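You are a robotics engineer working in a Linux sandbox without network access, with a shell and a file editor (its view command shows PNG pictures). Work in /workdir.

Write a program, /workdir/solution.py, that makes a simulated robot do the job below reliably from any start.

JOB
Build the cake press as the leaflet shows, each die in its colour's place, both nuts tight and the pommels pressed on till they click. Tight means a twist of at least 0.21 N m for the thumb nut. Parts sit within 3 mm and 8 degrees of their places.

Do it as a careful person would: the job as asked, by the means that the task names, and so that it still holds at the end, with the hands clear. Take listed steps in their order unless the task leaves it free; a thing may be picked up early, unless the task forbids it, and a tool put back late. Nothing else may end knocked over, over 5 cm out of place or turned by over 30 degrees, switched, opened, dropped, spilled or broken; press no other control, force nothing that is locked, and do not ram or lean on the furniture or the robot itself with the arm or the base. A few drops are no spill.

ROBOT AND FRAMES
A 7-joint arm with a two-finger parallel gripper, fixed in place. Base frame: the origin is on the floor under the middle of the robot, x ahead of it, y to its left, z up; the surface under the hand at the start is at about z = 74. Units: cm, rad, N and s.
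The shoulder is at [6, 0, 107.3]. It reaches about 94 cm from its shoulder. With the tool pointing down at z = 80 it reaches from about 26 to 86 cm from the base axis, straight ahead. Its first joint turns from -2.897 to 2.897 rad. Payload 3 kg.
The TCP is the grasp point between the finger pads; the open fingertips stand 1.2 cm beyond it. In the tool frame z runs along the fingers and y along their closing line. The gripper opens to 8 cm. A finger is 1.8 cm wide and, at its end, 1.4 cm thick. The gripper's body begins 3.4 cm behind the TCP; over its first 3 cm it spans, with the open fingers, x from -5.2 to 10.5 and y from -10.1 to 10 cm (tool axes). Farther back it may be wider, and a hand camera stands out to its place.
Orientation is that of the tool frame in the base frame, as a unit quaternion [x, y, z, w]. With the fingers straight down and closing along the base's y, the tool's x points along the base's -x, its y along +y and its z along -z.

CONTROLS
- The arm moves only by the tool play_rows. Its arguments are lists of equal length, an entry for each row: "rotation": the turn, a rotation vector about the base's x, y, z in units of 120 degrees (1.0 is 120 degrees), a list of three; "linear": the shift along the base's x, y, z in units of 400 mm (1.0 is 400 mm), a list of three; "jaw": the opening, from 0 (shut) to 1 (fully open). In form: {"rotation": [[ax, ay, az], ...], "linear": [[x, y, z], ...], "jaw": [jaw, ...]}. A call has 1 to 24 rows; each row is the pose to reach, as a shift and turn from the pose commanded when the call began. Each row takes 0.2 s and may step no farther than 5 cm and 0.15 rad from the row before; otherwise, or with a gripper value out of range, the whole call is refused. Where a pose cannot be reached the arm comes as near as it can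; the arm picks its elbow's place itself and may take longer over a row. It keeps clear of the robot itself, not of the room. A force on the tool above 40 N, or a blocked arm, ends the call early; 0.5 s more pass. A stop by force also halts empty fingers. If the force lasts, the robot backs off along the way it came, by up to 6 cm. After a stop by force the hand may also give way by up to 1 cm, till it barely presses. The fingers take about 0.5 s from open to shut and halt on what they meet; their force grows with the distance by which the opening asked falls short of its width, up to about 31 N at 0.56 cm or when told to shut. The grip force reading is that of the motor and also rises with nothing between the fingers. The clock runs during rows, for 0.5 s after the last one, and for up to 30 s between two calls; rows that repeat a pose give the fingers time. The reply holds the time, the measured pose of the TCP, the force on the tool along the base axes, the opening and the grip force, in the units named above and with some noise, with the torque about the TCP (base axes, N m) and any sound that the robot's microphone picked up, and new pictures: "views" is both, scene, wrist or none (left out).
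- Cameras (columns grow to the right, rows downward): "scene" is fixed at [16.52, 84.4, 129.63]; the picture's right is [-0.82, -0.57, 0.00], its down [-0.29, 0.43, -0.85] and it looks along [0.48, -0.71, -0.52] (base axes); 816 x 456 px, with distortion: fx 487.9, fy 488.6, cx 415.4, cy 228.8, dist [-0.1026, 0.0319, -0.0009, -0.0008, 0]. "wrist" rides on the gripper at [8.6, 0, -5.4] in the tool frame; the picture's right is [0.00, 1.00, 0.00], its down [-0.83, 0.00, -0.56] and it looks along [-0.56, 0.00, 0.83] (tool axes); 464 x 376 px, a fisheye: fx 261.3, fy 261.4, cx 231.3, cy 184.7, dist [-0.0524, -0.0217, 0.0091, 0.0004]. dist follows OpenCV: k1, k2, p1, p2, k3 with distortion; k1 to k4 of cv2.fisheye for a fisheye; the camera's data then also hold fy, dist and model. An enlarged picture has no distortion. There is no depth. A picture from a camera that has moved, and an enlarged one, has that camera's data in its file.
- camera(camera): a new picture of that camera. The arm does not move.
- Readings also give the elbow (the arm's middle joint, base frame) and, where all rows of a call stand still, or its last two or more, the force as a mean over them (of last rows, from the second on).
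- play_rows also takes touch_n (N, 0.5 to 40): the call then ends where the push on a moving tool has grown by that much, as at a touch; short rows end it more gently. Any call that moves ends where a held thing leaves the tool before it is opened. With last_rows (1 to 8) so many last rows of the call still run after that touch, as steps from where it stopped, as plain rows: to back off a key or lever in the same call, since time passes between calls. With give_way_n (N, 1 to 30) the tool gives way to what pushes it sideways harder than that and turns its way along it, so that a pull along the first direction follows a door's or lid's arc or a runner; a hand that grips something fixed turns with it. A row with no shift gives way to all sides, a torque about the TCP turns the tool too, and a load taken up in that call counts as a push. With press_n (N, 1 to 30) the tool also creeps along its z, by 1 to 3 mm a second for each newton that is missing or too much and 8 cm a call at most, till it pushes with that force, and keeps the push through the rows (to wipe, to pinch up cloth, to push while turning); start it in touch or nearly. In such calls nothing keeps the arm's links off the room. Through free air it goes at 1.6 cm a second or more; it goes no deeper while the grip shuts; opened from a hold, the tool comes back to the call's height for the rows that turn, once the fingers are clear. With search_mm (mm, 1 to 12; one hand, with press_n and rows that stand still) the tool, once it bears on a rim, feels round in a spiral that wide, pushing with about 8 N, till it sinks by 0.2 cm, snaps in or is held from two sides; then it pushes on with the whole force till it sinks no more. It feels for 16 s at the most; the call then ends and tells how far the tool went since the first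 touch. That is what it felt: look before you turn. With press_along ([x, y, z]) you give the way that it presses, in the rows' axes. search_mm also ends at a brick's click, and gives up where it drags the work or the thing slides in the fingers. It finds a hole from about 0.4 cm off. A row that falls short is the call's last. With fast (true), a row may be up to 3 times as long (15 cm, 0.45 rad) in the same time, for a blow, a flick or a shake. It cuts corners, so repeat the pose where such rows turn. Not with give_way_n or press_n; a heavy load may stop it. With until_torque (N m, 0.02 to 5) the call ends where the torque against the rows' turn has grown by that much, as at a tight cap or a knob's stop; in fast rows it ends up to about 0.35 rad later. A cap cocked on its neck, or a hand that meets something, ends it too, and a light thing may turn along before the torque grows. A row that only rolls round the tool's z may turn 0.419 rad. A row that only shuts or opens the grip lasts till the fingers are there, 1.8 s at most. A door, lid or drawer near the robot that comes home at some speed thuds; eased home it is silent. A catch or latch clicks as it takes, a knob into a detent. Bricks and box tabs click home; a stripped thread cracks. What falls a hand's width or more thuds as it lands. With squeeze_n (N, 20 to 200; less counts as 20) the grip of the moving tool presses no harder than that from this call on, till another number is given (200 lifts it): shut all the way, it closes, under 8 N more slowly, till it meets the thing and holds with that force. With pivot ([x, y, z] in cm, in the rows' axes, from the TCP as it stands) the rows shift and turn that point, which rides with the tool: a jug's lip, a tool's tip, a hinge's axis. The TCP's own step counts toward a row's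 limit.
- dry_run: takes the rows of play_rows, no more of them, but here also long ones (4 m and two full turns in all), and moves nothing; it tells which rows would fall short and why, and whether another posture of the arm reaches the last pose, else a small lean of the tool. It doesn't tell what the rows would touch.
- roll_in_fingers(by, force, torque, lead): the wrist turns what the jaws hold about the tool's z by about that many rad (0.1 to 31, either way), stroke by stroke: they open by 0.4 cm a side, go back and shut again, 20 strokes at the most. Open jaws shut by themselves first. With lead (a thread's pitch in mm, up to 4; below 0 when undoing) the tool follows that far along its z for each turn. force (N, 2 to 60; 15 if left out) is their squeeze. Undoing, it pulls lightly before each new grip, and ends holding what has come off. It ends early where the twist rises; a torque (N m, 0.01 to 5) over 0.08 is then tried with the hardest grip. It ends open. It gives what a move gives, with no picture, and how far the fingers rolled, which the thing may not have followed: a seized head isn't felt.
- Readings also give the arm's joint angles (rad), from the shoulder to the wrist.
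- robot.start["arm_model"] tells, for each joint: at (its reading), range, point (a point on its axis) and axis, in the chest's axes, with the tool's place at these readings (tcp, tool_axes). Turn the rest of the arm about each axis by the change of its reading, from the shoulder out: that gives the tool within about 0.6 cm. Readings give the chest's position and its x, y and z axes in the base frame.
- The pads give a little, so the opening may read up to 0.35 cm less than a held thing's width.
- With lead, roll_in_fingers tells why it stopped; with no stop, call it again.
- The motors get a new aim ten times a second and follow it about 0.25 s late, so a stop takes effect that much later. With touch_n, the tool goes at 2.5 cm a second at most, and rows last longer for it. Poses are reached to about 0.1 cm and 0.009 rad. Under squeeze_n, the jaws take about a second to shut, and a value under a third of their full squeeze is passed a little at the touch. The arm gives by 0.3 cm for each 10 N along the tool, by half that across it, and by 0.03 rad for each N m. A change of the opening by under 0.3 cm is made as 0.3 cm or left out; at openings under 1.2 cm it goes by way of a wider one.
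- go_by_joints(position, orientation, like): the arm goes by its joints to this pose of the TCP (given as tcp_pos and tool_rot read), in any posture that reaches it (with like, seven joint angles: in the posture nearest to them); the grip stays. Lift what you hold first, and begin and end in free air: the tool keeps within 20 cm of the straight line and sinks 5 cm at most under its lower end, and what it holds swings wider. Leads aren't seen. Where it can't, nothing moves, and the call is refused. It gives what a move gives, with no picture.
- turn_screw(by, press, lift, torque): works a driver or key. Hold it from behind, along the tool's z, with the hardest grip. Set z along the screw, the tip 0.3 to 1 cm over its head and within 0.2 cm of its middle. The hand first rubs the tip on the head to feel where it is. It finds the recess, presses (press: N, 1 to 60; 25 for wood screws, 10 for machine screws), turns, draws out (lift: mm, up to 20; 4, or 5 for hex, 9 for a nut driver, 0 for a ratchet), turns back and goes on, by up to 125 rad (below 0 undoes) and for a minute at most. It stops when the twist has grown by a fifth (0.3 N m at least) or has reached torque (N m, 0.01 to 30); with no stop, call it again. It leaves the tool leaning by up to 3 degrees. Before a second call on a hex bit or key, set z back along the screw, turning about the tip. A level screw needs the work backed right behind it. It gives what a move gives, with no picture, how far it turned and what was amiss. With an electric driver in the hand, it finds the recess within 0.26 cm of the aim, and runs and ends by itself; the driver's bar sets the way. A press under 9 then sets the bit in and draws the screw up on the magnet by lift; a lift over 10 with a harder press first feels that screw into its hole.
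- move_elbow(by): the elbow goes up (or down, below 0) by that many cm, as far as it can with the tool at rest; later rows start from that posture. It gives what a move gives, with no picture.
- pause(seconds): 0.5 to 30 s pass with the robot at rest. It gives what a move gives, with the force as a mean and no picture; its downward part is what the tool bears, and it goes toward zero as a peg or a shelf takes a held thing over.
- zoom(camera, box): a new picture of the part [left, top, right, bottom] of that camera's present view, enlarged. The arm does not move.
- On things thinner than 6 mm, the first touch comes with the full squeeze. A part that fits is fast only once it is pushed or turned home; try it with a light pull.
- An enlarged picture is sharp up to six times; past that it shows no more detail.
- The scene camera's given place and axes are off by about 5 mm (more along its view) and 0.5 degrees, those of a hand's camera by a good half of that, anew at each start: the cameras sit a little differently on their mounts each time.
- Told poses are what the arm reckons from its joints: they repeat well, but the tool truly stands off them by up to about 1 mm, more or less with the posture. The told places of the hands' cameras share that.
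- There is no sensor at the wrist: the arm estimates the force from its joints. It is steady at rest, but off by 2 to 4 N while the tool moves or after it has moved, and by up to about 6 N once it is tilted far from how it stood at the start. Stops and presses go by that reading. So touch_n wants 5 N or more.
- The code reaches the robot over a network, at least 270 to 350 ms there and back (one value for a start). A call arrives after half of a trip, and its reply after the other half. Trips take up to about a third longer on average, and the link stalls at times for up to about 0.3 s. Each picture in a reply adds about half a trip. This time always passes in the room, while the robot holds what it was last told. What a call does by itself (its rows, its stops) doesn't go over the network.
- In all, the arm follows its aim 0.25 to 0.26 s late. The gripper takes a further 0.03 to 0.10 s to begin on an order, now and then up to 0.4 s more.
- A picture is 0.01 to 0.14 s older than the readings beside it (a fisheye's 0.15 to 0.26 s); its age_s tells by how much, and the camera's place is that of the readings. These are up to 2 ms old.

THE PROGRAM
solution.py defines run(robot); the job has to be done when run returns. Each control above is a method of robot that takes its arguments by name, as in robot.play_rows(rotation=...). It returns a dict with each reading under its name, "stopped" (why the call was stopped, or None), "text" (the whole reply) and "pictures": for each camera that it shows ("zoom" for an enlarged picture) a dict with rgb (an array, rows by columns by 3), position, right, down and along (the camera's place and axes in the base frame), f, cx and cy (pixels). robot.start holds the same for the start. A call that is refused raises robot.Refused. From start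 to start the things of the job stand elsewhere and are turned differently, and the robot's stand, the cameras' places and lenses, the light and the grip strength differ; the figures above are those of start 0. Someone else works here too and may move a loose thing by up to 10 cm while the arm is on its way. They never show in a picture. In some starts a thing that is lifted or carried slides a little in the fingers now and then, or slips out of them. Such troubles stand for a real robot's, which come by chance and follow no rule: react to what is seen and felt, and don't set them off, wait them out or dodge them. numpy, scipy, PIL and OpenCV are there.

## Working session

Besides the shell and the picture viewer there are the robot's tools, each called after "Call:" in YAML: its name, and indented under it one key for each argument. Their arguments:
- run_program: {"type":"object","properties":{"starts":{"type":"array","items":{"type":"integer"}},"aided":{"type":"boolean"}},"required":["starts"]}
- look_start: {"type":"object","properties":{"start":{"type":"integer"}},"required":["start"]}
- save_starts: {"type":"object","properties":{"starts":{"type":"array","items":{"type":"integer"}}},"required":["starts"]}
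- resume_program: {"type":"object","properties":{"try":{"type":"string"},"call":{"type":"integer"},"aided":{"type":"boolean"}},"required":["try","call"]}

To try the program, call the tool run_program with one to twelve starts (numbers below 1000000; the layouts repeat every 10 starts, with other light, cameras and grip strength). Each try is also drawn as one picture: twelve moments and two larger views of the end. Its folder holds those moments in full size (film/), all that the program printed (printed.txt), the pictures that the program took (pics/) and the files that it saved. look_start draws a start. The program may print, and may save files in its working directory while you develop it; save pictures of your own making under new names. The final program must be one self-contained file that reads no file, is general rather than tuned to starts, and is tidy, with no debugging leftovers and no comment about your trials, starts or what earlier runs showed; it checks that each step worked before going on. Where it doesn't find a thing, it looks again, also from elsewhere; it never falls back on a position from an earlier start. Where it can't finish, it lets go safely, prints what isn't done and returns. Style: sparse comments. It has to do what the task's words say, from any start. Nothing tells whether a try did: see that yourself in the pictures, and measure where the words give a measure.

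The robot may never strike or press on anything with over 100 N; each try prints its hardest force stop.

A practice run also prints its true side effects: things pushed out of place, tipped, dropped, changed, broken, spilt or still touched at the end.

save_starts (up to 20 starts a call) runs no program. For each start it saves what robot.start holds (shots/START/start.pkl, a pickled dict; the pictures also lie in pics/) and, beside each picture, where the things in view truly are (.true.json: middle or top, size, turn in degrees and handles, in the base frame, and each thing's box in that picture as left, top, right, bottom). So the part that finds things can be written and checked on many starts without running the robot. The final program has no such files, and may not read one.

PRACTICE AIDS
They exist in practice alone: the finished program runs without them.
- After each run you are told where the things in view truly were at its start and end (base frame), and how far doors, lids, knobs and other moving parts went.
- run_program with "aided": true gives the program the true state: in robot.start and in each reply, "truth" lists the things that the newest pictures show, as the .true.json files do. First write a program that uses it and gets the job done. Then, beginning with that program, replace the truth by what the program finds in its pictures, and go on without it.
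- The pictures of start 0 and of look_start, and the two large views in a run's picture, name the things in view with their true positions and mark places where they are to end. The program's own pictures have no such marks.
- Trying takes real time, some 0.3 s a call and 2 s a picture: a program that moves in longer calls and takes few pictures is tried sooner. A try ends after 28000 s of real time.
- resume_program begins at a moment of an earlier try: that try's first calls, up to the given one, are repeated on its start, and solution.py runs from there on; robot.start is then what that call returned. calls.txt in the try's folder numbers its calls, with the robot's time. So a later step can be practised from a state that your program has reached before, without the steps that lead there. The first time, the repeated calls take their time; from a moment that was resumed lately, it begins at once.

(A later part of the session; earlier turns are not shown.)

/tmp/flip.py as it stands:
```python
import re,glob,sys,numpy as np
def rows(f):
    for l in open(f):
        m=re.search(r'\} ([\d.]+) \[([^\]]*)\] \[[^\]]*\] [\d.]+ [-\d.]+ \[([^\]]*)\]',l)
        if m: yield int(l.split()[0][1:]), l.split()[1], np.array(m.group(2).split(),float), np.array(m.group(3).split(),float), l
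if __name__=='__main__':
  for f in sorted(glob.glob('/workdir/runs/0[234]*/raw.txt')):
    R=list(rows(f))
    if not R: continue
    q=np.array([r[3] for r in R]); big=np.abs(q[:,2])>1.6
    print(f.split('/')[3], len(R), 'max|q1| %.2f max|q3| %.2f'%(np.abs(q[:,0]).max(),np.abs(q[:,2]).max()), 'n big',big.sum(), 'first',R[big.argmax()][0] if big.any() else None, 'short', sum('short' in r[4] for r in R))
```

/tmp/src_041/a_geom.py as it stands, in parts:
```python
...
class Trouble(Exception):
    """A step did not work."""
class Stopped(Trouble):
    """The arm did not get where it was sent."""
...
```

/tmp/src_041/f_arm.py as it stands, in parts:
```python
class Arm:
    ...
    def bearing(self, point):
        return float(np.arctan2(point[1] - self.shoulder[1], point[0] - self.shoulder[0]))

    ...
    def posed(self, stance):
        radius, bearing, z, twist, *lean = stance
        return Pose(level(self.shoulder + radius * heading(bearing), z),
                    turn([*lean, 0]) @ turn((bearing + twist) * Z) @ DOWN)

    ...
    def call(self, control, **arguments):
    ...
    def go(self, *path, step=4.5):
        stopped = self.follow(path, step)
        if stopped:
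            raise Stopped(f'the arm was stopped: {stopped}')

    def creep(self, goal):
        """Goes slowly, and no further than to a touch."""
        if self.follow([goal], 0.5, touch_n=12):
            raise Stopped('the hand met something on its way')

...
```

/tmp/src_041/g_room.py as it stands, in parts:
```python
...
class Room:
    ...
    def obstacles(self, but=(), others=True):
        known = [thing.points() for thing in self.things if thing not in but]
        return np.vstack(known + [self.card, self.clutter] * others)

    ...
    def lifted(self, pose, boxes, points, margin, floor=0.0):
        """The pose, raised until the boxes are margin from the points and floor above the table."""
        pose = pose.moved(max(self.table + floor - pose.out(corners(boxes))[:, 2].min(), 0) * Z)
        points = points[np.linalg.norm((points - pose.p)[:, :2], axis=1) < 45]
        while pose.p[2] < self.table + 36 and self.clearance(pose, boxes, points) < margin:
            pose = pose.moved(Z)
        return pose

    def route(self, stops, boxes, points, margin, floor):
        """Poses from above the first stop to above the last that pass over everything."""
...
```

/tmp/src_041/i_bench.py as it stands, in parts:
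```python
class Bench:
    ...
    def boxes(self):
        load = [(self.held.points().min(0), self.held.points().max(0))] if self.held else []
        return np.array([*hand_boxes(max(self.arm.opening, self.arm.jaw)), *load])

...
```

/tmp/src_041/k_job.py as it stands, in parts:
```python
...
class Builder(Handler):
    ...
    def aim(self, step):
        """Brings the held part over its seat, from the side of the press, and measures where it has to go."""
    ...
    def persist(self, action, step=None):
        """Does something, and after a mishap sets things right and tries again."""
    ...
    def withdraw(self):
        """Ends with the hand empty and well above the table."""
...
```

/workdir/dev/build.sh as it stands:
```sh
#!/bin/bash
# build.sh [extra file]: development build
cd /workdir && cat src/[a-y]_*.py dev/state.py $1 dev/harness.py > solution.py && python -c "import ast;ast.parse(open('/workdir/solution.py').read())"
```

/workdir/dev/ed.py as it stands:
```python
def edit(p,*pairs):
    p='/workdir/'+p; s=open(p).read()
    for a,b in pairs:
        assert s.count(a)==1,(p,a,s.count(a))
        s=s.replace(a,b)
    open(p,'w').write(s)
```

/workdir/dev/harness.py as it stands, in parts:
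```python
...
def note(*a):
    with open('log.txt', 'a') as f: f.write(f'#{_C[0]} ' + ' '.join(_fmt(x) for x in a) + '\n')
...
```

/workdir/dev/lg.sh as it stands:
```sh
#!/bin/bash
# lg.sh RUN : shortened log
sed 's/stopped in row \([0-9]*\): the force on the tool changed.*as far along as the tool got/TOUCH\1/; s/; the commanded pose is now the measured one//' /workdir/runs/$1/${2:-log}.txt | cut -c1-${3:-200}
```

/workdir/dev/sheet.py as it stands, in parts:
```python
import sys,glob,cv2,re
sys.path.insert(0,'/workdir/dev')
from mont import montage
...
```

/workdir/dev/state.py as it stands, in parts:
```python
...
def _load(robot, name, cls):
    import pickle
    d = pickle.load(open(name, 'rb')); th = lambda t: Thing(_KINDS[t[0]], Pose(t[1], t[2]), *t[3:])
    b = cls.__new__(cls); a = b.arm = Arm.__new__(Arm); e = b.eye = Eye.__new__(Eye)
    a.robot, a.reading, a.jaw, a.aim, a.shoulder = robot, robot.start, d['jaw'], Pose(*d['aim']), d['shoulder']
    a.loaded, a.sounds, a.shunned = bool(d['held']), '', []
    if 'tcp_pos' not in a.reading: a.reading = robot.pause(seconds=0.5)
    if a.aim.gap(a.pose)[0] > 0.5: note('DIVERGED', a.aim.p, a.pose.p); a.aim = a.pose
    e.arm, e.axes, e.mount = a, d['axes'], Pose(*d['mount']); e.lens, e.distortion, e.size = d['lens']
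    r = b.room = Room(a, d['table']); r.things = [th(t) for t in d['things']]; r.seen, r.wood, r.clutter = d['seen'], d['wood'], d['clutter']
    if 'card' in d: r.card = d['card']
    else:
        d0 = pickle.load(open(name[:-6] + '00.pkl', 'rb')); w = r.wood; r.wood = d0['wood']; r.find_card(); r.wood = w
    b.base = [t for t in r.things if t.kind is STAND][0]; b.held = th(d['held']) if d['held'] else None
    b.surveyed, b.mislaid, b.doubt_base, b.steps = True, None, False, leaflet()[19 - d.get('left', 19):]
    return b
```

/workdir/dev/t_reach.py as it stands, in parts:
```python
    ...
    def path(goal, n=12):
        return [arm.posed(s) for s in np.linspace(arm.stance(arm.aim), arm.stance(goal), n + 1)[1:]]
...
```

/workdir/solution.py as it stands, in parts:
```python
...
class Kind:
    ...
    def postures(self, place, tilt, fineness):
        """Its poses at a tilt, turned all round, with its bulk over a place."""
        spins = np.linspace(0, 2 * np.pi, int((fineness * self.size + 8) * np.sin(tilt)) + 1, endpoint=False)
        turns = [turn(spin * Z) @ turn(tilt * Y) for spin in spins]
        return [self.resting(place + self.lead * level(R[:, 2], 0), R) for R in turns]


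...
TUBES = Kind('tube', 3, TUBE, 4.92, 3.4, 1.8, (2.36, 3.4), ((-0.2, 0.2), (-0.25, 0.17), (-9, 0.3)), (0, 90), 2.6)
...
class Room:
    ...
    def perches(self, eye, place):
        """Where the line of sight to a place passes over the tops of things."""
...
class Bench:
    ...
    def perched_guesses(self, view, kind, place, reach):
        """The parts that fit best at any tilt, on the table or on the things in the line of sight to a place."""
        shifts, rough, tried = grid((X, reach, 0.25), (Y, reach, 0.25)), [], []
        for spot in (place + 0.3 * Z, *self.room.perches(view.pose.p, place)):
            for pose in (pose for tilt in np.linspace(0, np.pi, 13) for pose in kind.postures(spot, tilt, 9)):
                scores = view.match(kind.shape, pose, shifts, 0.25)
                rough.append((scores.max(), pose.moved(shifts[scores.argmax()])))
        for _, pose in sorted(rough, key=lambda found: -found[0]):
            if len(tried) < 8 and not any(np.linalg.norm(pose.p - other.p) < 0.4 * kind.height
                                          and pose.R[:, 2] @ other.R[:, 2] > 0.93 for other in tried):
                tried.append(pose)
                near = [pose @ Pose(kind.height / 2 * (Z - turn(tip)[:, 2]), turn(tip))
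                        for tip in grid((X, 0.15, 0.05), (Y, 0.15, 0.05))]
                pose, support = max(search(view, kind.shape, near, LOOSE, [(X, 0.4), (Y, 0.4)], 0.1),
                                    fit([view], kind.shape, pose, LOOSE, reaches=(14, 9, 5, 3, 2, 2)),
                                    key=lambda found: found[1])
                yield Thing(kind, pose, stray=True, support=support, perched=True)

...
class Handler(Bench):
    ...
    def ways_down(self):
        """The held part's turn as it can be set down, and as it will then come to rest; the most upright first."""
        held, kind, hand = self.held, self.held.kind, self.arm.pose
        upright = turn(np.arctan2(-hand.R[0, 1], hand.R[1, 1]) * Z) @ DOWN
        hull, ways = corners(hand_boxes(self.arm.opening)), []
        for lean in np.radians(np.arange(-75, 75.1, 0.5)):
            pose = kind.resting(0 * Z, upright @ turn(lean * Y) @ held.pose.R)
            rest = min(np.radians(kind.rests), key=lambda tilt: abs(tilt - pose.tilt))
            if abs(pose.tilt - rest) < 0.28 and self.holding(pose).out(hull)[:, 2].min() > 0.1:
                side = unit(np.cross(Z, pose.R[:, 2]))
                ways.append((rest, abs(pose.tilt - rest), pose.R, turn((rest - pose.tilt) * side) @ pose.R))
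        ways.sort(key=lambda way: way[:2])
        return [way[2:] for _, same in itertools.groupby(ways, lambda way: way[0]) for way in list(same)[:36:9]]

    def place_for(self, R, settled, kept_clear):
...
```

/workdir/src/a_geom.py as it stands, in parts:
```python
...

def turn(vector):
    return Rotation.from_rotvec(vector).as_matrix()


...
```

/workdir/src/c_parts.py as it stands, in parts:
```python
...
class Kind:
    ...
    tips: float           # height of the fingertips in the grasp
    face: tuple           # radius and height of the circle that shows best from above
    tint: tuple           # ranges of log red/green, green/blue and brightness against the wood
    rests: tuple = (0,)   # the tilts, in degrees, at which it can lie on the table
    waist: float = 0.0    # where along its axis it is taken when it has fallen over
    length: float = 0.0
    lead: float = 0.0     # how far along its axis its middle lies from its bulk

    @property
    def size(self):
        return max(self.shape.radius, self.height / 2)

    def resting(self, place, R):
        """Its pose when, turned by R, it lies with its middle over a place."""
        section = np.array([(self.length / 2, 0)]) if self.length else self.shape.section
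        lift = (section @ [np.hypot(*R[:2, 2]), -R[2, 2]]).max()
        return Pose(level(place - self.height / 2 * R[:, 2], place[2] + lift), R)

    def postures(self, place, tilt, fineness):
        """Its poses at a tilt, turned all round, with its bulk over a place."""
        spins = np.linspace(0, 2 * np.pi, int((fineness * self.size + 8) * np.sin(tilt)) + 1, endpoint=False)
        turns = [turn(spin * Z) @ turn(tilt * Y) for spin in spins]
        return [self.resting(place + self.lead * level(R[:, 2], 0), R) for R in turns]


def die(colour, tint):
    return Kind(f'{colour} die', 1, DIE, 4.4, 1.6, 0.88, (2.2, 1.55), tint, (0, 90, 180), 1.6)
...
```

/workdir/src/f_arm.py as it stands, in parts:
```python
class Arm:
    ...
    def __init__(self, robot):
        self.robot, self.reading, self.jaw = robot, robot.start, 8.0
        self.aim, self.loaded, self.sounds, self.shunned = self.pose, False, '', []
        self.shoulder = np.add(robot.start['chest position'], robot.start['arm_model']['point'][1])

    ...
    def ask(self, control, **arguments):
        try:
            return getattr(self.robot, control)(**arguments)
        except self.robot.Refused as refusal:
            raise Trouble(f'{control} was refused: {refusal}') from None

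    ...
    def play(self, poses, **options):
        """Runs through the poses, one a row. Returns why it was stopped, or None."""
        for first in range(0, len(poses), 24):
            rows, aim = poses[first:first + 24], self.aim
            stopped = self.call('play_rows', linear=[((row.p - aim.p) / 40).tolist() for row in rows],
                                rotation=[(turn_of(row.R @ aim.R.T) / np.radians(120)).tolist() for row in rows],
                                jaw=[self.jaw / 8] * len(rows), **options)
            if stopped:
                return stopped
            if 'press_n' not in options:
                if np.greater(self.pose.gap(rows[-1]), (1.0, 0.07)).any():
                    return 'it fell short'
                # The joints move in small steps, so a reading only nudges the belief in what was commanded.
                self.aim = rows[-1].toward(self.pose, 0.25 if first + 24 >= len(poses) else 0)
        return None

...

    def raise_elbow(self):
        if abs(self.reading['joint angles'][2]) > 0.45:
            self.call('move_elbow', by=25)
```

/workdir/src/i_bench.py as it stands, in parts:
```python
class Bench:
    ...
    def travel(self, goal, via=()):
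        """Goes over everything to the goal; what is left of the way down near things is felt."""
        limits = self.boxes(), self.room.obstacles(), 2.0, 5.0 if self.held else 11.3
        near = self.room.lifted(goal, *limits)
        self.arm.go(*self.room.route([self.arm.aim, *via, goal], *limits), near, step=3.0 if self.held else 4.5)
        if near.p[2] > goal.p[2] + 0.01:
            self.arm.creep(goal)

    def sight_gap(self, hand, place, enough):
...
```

```bash
cd /workdir; cat > /tmp/q5.py <<'E'
exec(open('/tmp/flip.py').read().split("if __name__")[0])
Q=np.array([r[3] for f in glob.glob('/workdir/runs/0[34]*/raw.txt') for r in rows(f)])
ok=np.abs(Q[:,2])<1.2
print(len(Q),ok.mean())
for j in range(7): print(j+1,np.percentile(Q[ok,j],[0,.1,1,50,99,99.9,100]).round(2))
print('q3 hist',np.histogram(np.abs(Q[:,2]),np.arange(0,3,.2))[0])
E
python /tmp/q5.py
cat > /tmp/e2.py <<'E'
import sys; sys.path.insert(0,'/workdir/dev')
import ed
def edit(f,a,b): ed.edit(f'src/{f}.py',(a,b))
edit('a_geom','''def turn(vector):''','''class Refused(Trouble):
    """The robot did not take a call."""


def turn(vector):''')
edit('f_arm',"raise Trouble(f'{control} was refused: {refusal}') from None","raise Refused(f'{control} was refused: {refusal}') from None")
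edit('f_arm','''    def raise_elbow(self):
        if abs(self.reading['joint angles'][2]) > 0.45:
            self.call('move_elbow', by=25)
''','''    @property
    def wound(self):
        """How far the upper arm is rolled. Past a quarter turn it leads to a posture that soon meets its limits."""
        return abs(self.reading['joint angles'][2])

    def raise_elbow(self):
        if self.wound > 0.45:
            self.call('move_elbow', by=25)

    def unwind(self):
        """Rolls the upper arm back; where that stands upright, the hand hardly moves."""
        _, _, _, elbow, _, wrist, roll = self.reading['joint angles']
        with suppress(Refused):
            self.call('go_by_joints', position=self.aim.p.tolist(),
                      orientation=Rotation.from_matrix(self.aim.R).as_quat().tolist(),
                      like=[self.bearing(self.aim.p), 0, 0, elbow, 0, wrist, roll])
        note('unwound', self.reading['joint angles'], self.reading['text'][:300])
''')
edit('i_bench','''        limits = self.boxes(), self.room.obstacles(), 2.0, 5.0 if self.held else 11.3
        near = self.room.lifted(goal, *limits)
        self.arm.go(*self.room.route([self.arm.aim, *via, goal], *limits), near, step=3.0 if self.held else 4.5)
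        if near.p[2] > goal.p[2] + 0.01:
            self.arm.creep(goal)
''','''        arm, room, step = self.arm, self.room, 3.0 if self.held else 4.5
        limits = self.boxes(), room.obstacles(), 2.0, 5.0 if self.held else 11.3
        if arm.wound > 1.2:
            aloft = arm.posed([56, arm.bearing(arm.aim.p), room.table + 38, 0, 0, 0])
            arm.go(*room.route([arm.aim, aloft], *limits), step=step)
            arm.unwind()
        near = room.lifted(goal, *limits)
        arm.go(*room.route([arm.aim, *via, goal], *limits), near, step=step)
        if near.p[2] > goal.p[2] + 0.01:
            arm.creep(goal)
''')
E
python /tmp/e2.py; grep -n "STEP" runs/041_start4[02]/log.txt runs/041_start48/log.txt | cut -c1-100 | awk -F: '{a[$1]=$0} END{for(k in a)print a[k]}'; tail -3 runs/041_start47/raw.txt | cut -c1-200;  tail -3 runs/041_start47/calls.txt; cat dev/harness.py | head -60
```

```text
18553 0.9445911712391527
1 [-2.64 -1.87 -1.42  0.08  1.16  1.41  1.67]
2 [-1.37 -1.1  -0.75  0.46  1.25  1.42  1.55]
3 [-1.2  -0.98 -0.73  0.03  0.89  1.1   1.2 ]
4 [0.35 0.67 0.88 2.1  2.9  2.95 3.02]
5 [-1.6  -1.48 -1.23 -0.01  0.86  1.32  1.52]
6 [-0.17 -0.04  0.06  0.75  1.62  1.78  2.07]
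7 [-3.66 -3.32 -3.13 -0.24  1.78  2.08  2.09]
q3 hist [8008 5889 2473  732  329   94   33  120   68  193  155  217  197   34]
runs/041_start42/log.txt:458:#943 STEP state13.pkl
runs/041_start40/log.txt:613:#1254 STEP state17.pkl
runs/041_start48/log.txt:568:#1060 STEP state13.pkl
#266 play_rows 5 {} 504.6 [57.5 42.41 109.35] [-1 -0.9 -2.3] 7.97 0.1 [2.862 -1.031 -1.566 1.477 -1.037 1.602 0.709] None
#267 play_rows 1 {} 505.6 [57.5 42.4 109.35] [-1.1 -0.9 -2.2] 7.97 0.1 [2.862 -1.031 -1.566 1.478 -1.037 1.6 0.709] None
#268 play_rows 4 {} 507.3 [57.5 42.4 109.35] [-0.9 -1 -2.2] 7.97 0 [2.862 -1.031 -1.566 1.478 -1.037 1.6 0.709] None
266 504.6 s play_rows
267 505.6 s play_rows
268 507.3 s play_rows


# ---- development only ----
import pickle as _pk, time as _tm
_T0 = _tm.time(); _N = [0]; _LOG = []
def _fmt(a):
    if isinstance(a, (float, np.floating)): return f'{a:.3f}'.rstrip('0').rstrip('.')
    if isinstance(a, (list, tuple, np.ndarray)): return '[' + ' '.join(_fmt(x) for x in a) + ']'
    if isinstance(a, Pose): return _fmt(a.p) + _fmt(np.round(np.degrees(turn_of(a.R)), 2))
    return str(a)
def note(*a):
    with open('log.txt', 'a') as f: f.write(f'#{_C[0]} ' + ' '.join(_fmt(x) for x in a) + '\n')
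def _overlay(v, shape, pose):
    im = np.clip(v.rgb * min(2.0, 110 / v.rgb.mean()), 0, 255).astype(np.uint8)
    P, N = v.edges(shape, pose)
    if len(P):
        o, w = v.offsets(P, N, 2); ok = (abs(o) < max(1.1 * v.pixel(P), .015)) & (w > .2)
        for u, g in zip(v.project(P), ok): cv2.circle(im, tuple(np.round(u * 16).astype(int)), 16, (0, 255, 255) if g else (255, 0, 255), -1, cv2.LINE_AA, 4)
    return im
_search = search
def search(view, shape, poses, *a, **k):
    r = _search(view, shape, poses, *a, **k)
    im = _overlay(view, shape, r[0]); _N[0] += 1
    cv2.putText(im, f'#{_C[0]} {r[1]:.2f}', (4, 20), 0, .7, (255, 255, 0), 2)
    cv2.imwrite(f'fit_{_C[0]:04d}_{_N[0]:03d}.jpg', im[..., ::-1])
    return r
_C = [0]
class _Spy:
    def __init__(s, r): s._r = r; s.start = r.start; s.Refused = r.Refused
    def __getattr__(s, n):
        f = getattr(s._r, n)
        def g(**k):
            _C[0] += 1
            r = f(**k)
            with open('raw.txt', 'a') as o:
                o.write(f"#{_C[0]} {n} {len(k.get('jaw', []))} { {a: b for a, b in k.items() if a not in ('jaw', 'linear', 'rotation', 'box')} } " + ' '.join(_fmt(r.get(x)) for x in ('clock', 'tcp_pos', 'wrist_force', 'opening', 'grasp_force', 'joint angles', 'stopped') if x in r) + '\n')
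            with open('texts.txt', 'a') as o: o.write(f"#{_C[0]} {n}\n{r['text']}\n")
            return r
        return g
_run = run
def run(robot):
    try: _run(_Spy(robot))
    finally: note('end', _tm.time() - _T0, _tm.process_time())
```

```bash
cd /workdir; python - <<'E'
exec(open('/tmp/flip.py').read().split("if __name__")[0])
np.set_printoptions(precision=2,suppress=True,linewidth=200)
for f in glob.glob('/workdir/runs/0[34]*/raw.txt'):
    for r in rows(f):
        if abs(r[3][0])>1.95 and abs(r[3][2])<1.2: print(f[14:25],r[0],r[2],round(np.arctan2(r[2][1],r[2][0]-6),2),r[3])
E
cat > /tmp/case.py <<'E'

def run(robot):
    b = _load(robot, '/workdir/runs/041_start47/state03.pkl', Builder); b.arm.jaw = 8.0
    try:
        for _ in range(2):
            b.persist(b.fit_part, b.steps[0]); b.steps.pop(0); note('DONE')
    except Trouble as t: print('gave up', t)
    finally: b.withdraw()
E
dev/build.sh /tmp/case.py
```

```text
031_start31 1653 [ 39.16 -24.4   79.35] -0.63 [-2.05  0.87  1.2   2.54 -1.38  0.81  0.65]
031_start31 1655 [ 39.09 -24.49  79.37] -0.64 [-2.06  0.87  1.2   2.54 -1.38  0.81  0.65]
031_start31 1656 [ 39.1  -24.46  76.38] -0.64 [-1.98  0.92  1.1   2.5  -1.48  0.79  0.7 ]
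031_start31 1657 [ 39.09 -24.46  76.31] -0.64 [-1.98  0.92  1.1   2.5  -1.48  0.79  0.69]
031_start31 1658 [ 39.09 -24.46  77.82] -0.64 [-2.02  0.89  1.14  2.52 -1.43  0.79  0.67]
030_start36 519 [ 13.58 -44.37  81.25] -1.4 [-2.64  0.6   1.01  2.52 -0.32  0.41 -1.54]
030_start36 520 [ 13.57 -44.3   77.32] -1.4 [-2.51  0.67  0.85  2.49 -0.39  0.33 -1.52]
030_start36 522 [ 13.51 -44.27  75.79] -1.4 [-2.46  0.7   0.79  2.48 -0.41  0.3  -1.52]
030_start36 523 [ 13.56 -44.29  75.79] -1.4 [-2.46  0.7   0.79  2.48 -0.41  0.3  -1.52]
030_start36 524 [ 12.98 -44.33  77.24] -1.41 [-2.52  0.68  0.85  2.49 -0.38  0.33 -1.53]
030_start36 525 [ 12.13 -35.42 100.99] -1.4 [-2.42 -0.9   0.99  2.69  0.78  1.19 -0.62]
```

Call:
resume_program:
  try: "041_start47"
  call: 251

```text
start 47: the program ran to its end; ended at 569 s after 42 calls; force stops 0; side effects: none; picture: runs/042_start47/film.png
truly, at the start (base frame, cm): press base middle [67.3, 9.4, 79.1], turned -88.0 degrees; bed plate middle [79.4, 17.4, 75.6], turned -96.0 degrees; guide bar middle [50.3, 7.7, 74.5], turned 121.0 degrees; yellow pattern die middle [51.9, 44.8, 74.8], turned -170.0 degrees; forming tube middle [48.5, 27.7, 75.7], turned -87.0 degrees; plunger middle [55.5, -14.2, 78.6], turned 4.0 degrees; guide bush middle [62.2, -11.9, 74.9], turned -176.0 degrees; red pattern die middle [78.4, 39.3, 74.8], turned -163.0 degrees; forming tube middle [41.5, 43.5, 75.7], turned 143.0 degrees; plunger middle [77.2, -10.8, 78.6], turned 44.0 degrees; guide bush middle [48.2, -21.7, 74.9], turned -54.0 degrees; green pattern die middle [59.9, 54.3, 74.8], turned 174.0 degrees; forming tube middle [69.6, 37.4, 75.7], turned 176.0 degrees; plunger middle [70.2, -20.8, 78.6], turned -102.0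 degrees; guide bush middle [57.8, -24.2, 74.9], turned 68.0 degrees; black pommel middle [71.9, -28.5, 75.4], turned -39.0 degrees
truly, at the end (base frame, cm): press base middle [67.3, 9.4, 79.1], turned -88.0 degrees; bed plate middle [67.4, 9.4, 76.0], turned -88.0 degrees; guide bar middle [50.3, 7.7, 74.5], turned 121.0 degrees; yellow pattern die middle [67.1, 17.2, 76.4], turned -158.0 degrees; forming tube middle [67.4, 9.4, 77.3], turned -110.0 degrees; plunger middle [55.5, -14.2, 78.6], turned 4.0 degrees; guide bush middle [62.2, -11.9, 74.9], turned -176.0 degrees; red pattern die middle [67.4, 9.4, 76.4], turned -156.0 degrees; forming tube middle [41.5, 43.5, 75.7], turned 143.0 degrees; plunger middle [77.2, -10.8, 78.6], turned 44.0 degrees; guide bush middle [48.2, -21.7, 74.9], turned -54.0 degrees; green pattern die middle [67.6, 1.5, 76.4], turned 166.0 degrees; forming tube middle [69.6, 37.4, 75.7], turned 176.0 degrees; plunger middle [70.2, -20.8, 78.6], turned -102.0 degrees; guide bush middle [57.8, -24.2, 74.9], turned 68.0 degrees; black pommel middle [71.9, -28.5, 75.4], turned -39.0 degrees
```

```bash
cd /workdir; head -8 runs/042_start47/raw.txt | cut -c1-330; grep -A14 "go_by_joints" runs/042_start47/texts.txt | head -30; dev/lg.sh 042_start47 log 200 | head -20
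```

```text
#1 play_rows 6 {} 486.1 [48.94 36.01 112.05] [-0.8 -1.6 -1.6] 7.97 0.1 [2.541 -1.031 -1.306 1.855 -0.983 1.644 0.653] None
#2 go_by_joints 0 {'position': [48.9237426234707, 35.992227368725565, 112.0425], 'orientation': [-0.3417718138818563, 0.9397829016433298, -0.0002500147488229836, 0.00025001474882298356], 'like': [0.6981551268997921, 0, 0, 1.855, 0, 1.644, 0.653]} 490.2 [48.93 36 111.98] [2.6 0.7 -1.1] 7.97 0.1 [0.744 0.005 -0.045 1.936 0 1.199 0
#3 play_rows 6 {} 492.2 [53.55 47.92 101.11] [0.3 1.1 0] 7.97 0 [0.696 0.445 0.112 1.609 -0.052 1.096 0.028] None
#4 zoom 0 {'camera': 'wrist'} None
#5 play_rows 7 {} 495.5 [59.9 54.23 86.55] [-0.3 1.2 -0.1] 5.87 0.2 [0.696 0.942 0.143 1.155 -0.131 1.054 -0.29] None
#6 play_rows 18 {'touch_n': 12} 499.9 [59.93 54.21 78.06] [-0.5 -1.9 0.6] 5.87 0.1 [0.703 1.094 0.134 1.108 -0.143 0.951 -0.286] None
#7 zoom 0 {'camera': 'wrist'} None
#8 play_rows 1 {} 501.4 [59.95 54.34 78.08] [-1.5 -2.1 0.2] 5.87 0.1 [0.705 1.096 0.134 1.101 -0.143 0.955 -0.286] None
#2 go_by_joints
clock: 490.2
tcp_pos: [48.93, 36.0, 111.98]
tool_rot: [-0.341, 0.94, -0.001, 0.001]
wrist_force: [2.6, 0.7, -1.1]
ft_torque: [-0.06, 0.24, 0.02]
opening: 7.97
grasp_force: 0.1
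joint angles: [0.744, 0.005, -0.045, 1.936, 0.0, 1.199, 0.002]
elbow: [12.38, 5.38, 138.91]
chest position: [0.02, -0.01, 107.3]
chest axes: [[1.0, 0.0, 0.0], [0.0, 1.0, 0.0], [0.0, 0.0, 1.0]]
#3 play_rows
clock: 492.2
tcp_pos: [53.55, 47.92, 101.11]
#0 DIVERGED [67.149 17.169 79.215] [57.11 42.86 100.51]
#2 unwound [0.744 0.005 -0.045 1.936 0 1.199 0.002] clock: 490.2
tcp_pos: [48.93, 36.0, 111.98]
tool_rot: [-0.341, 0.94, -0.001, 0.001]
wrist_force: [2.6, 0.7, -1.1]
ft_torque: [-0.06, 0.24, 0.02]
opening: 7.97
grasp_force: 0.1
joint angles: [0.744, 0.005, -0.045, 1.936, 0.0, 1.199, 0.002]
elbow: [12.38, 5.38, 138.91]
chest position: [0.02, -0.01, 10
#7 sight green die 0.85 [0.049 0.042 0.021] [-0 0 0] [20 0 -0]
#10 grip 4.27 25.9
#12 hold green die 0.892 [0.005 -0.016 2.042] [0.015 -0.021 -0.036] [0.339 0.346 0] 4.27
#16 hold green die 0.899 [0.014 -0.018 2.041] [0.009 -0.002 -0.001] [-0.037 0.131 -0] 4.27
#19 lowered green die 0.019 [0.039 -0.035 0.019] [1.6 2.3 -0.7]
#22 seated green die 0.912 [-0.005 0.042 -0.007]
#22 DONE
#27 sight tube 0.776 [0.088 -0.084 0.019] [0 -0 0] [15 0 -0]
#30 grip 4.9 26.1
```

```bash
cd /workdir; cat > /tmp/e3.py <<'E'
import sys; sys.path.insert(0,'/workdir/dev')
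import ed
def edit(f,a,b): ed.edit(f'src/{f}.py',(a,b))
edit('f_arm',"self.aim, self.loaded, self.sounds, self.shunned = self.pose, False, '', []","self.aim, self.loaded, self.stuck, self.sounds, self.shunned = self.pose, False, False, '', []")
edit('f_arm','''        if stopped:
            raise Stopped(f'the arm''','''        if stopped:
            self.stuck = True
            raise Stopped(f'the arm''')
edit('f_arm','''        """Rolls the upper arm back; where that stands upright, the hand hardly moves."""
        _, _, _, elbow, _, wrist, roll = self.reading['joint angles']
''','''        """Goes into the plain posture, with the upper arm upright, while the hand keeps its place."""
        self.stuck = False
''')
edit('f_arm',"like=[self.bearing(self.aim.p), 0, 0, elbow, 0, wrist, roll])","like=[self.bearing(self.aim.p), 0, 0, 1.9, 0, 1.2, 0])")
edit('f_arm',"note('unwound', self.reading['joint angles'], self.reading['text'][:300])","note('unwound', self.reading['joint angles'], self.reading['stopped'])")
edit('i_bench',"if arm.wound > 1.2:","if arm.stuck or arm.wound > 1.2:")
ed.edit('dev/state.py',("a.loaded, a.sounds, a.shunned = bool(d['held']), '', []","a.loaded, a.sounds, a.shunned, a.stuck = bool(d['held']), '', [], False"))
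E
python /tmp/e3.py; rm -rf /tmp/src_043; cp -r src /tmp/src_043; dev/build.sh dev/t_torture.py; for s in 41 48; do dev/lg.sh 041_start$s log 230 | grep -B14 -A8 -m1 "no free place"; echo; done
```

```text
#316 base support 0.696
#316 base again [-0.043 -0.02 -0] -0.042
#319 inspect [63.623 6.195 74.02] [tube]
#319   ranked [[tube 90 0.53 -122 [62.534 7.559 76.48]] [tube 0 0.12 -250 [62.661 6.593 75.671]]]
#319   ranked [[tube 81 0.62 32 ^ [64.229 3.66 77.562]] [tube 88 0.62 30 ^ [62.093 2.94 78.451]] [tube 92 0.49 -3 ^ [62.05 3.782 78.678]]]
#322   ranked [[tube 81 0.36 -37 ^ [64.208 3.499 77.727]] [tube 88 0.35 -39 ^ [62.115 2.648 78.798]]]
#323 inspect [70.496 1.883 74.02] [tube]
#323   ranked [[tube 90 0.28 -45 [69.598 0.279 76.494]] [tube 0 0.18 -78 [71.042 1.2 75.679]]]
#323   ranked [[tube 153 0.82 86 ^ [69.564 0.533 76.53]] [tube 27 0.82 86 ^ [69.551 0.532 76.504]] [tube 26 0.66 43 ^ [69.562 0.555 76.467]]]
#326   ranked [[tube 153 0.82 86 ^ [69.614 0.607 76.417]] [tube 27 0.81 85 ^ [69.601 0.607 76.39]] [tube 153 0.8 83 ^ [69.613 0.607 76.418]]]
#329 again tube 0.61 [69.636 0.601 76.434] 153.308
#332 sight tube 0.731 [0.42 -0.157 -0.002] [-0.14 0.954 0.946] [-0.106 0.074 -9.666]
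#335 grip 4.85 42.9
#337 hold tube 0.836 [-1.118 0.017 -2.127] [0.308 0.013 -0.204] [-0.046 -2.43 0.001] 4.85
#337 TROUBLE there is no free place for the tube
#339 hold tube 0.745 [-1.09 0.021 -2.15] [0.028 0.004 -0.023] [0.051 -0.956 0] 4.85
#339 park [52.691 24.43 76.526] 90.792 90 [91.639 -50.049 -25.122]
#342 hold tube 0.765 [-1.318 0.026 -1.881] [-0.229 0.004 0.269] [-0.122 2.26 -0.001] 4.85
#343 set down [0.044 -0.08 -0.396] TOUCH13 [1.325 0.855 -0.649 2.063 -0.632 0.806 -0.714]
#349 again tube 0.759 [53.457 22.881 76.484] 90
#350 inspect [54.058 23.173 74.02] [tube]
#350   ranked [[tube 90 0.75 40 [53.428 22.883 76.55]] [tube 0 0.15 -86 [52.626 22.533 75.679]]]
#350   ranked [[tube 87 0.69 48 ^ [53.342 22.922 76.672]] [tube 93 0.68 48 ^ [53.324 22.946 76.684]] [tube 90 0.75 40 [53.428 22.883 76.55]]]

#889 STEP state12.pkl
#894 sight bush 0.92 [0.071 0.011 0.064] [0 0 -0] [15 0 -0]
#897 grip 2.48 28.4
#899 hold bush 0.959 [0.022 -0.019 2.4] [0.032 -0.03 0.007] [0.225 0.45 -0] 2.48
#899 INJECT at [72.101 18.221 86.713]
#902 TRUTH [[[62.8 12.2 82.8] 0] [[75.5 -32.2 74.9] 0] [[71.4 17.5 75.1] 62]]
#902 TROUBLE the part slipped out of the fingers
#906 inspect [71.353 17.314 73.99] [bush]
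#906   ranked [[bush 63 0.79 89 [71.392 17.378 75.102]] [bush 90 0.33 -33 [71.522 16.821 75.293]] [bush 0 0.28 -46 [71.65 16.492 74.946]]]
#906   ranked [[bush 62 0.85 91 ^ [71.374 17.43 74.995]] [bush 63 0.79 89 [71.392 17.378 75.102]] [bush 112 0.5 1 ^ [71.279 16.414 76.398]]]
#909   ranked [[bush 62 0.85 92 ^ [71.376 17.334 75.135]] [bush 63 0.8 90 [71.381 17.337 75.131]]]
#912 again bush 0.786 [71.405 17.265 75.135] 62.045
#915 sight bush 0.747 [-0.05 0.16 -0.017] [-0.217 -0.374 0.183] [145 0 -0]
#918 grip 2.57 28
#919 TROUBLE there is no free place for the bush
#921 hold bush 0.445 [0.247 0.04 1.233] [-0.599 0.04 0.315] [0.013 0.487 -0] 2.57
#921 park [44.835 16.45 74.855] 69.964 63 [85.518 -6.619 -2.277]
#924 hold bush 0.461 [0.232 0.046 1.235] [-0.014 0.006 0.002] [-0.073 0.995 0] 2.57
#925 set down [-0.043 0.028 -0.38] TOUCH14 [0.246 0.408 0.091 2.546 -0.721 0.25 -0.866]
#930 again bush 0.785 [44.546 16.48 75.112] 63
#931 inspect [44.455 16.443 73.99] [bush]
#931   ranked [[bush 63 0.79 91 [44.528 16.466 75.138]] [bush 90 0.3 -39 [44.615 16.632 75.272]] [bush 0 0.28 -44 [43.717 16.235 74.933]]]
#931   ranked [[bush 63 0.79 91 [44.528 16.466 75.138]] [bush 62 0.84 90 ^ [44.526 16.471 75.132]] [bush 8 0.36 -36 ^ [43.827 16.243 75.556]]]
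```

```bash
cd /workdir; cat > /tmp/e4.py <<'E'
import sys; sys.path.insert(0,'/workdir/dev')
import ed
def edit(f,a,b): ed.edit(f'src/{f}.py',(a,b))
edit('i_bench','''        for spot in (place + 0.3 * Z, *self.room.perches(view.pose.p, place)):
            for pose in (pose for tilt in np.linspace(0, np.pi, 13) for pose in kind.postures(spot, tilt, 9)):''','''        tilts = np.radians(range(0, 91 if kind is TUBES else 181, 15))
        for spot in (place + 0.3 * Z, *self.room.perches(view.pose.p, place)):
            for pose in (pose for tilt in tilts for pose in kind.postures(spot, tilt, 9)):''')
edit('j_handle','''        return [way[2:] for _, same in itertools.groupby(ways, lambda way: way[0]) for way in list(same)[:36:9]]
''','''        ways = [way[2:] for _, same in itertools.groupby(ways, lambda way: way[0]) for way in list(same)[:36:9]]
        return ways + [((hand @ held.pose).R,) * 2]
''')
E
python /tmp/e4.py; rm -rf /tmp/src_043; cp -r src /tmp/src_043; dev/build.sh dev/t_torture.py; python -c "import ast;ast.parse(open('solution.py').read())"
```

```text
(no output)
```

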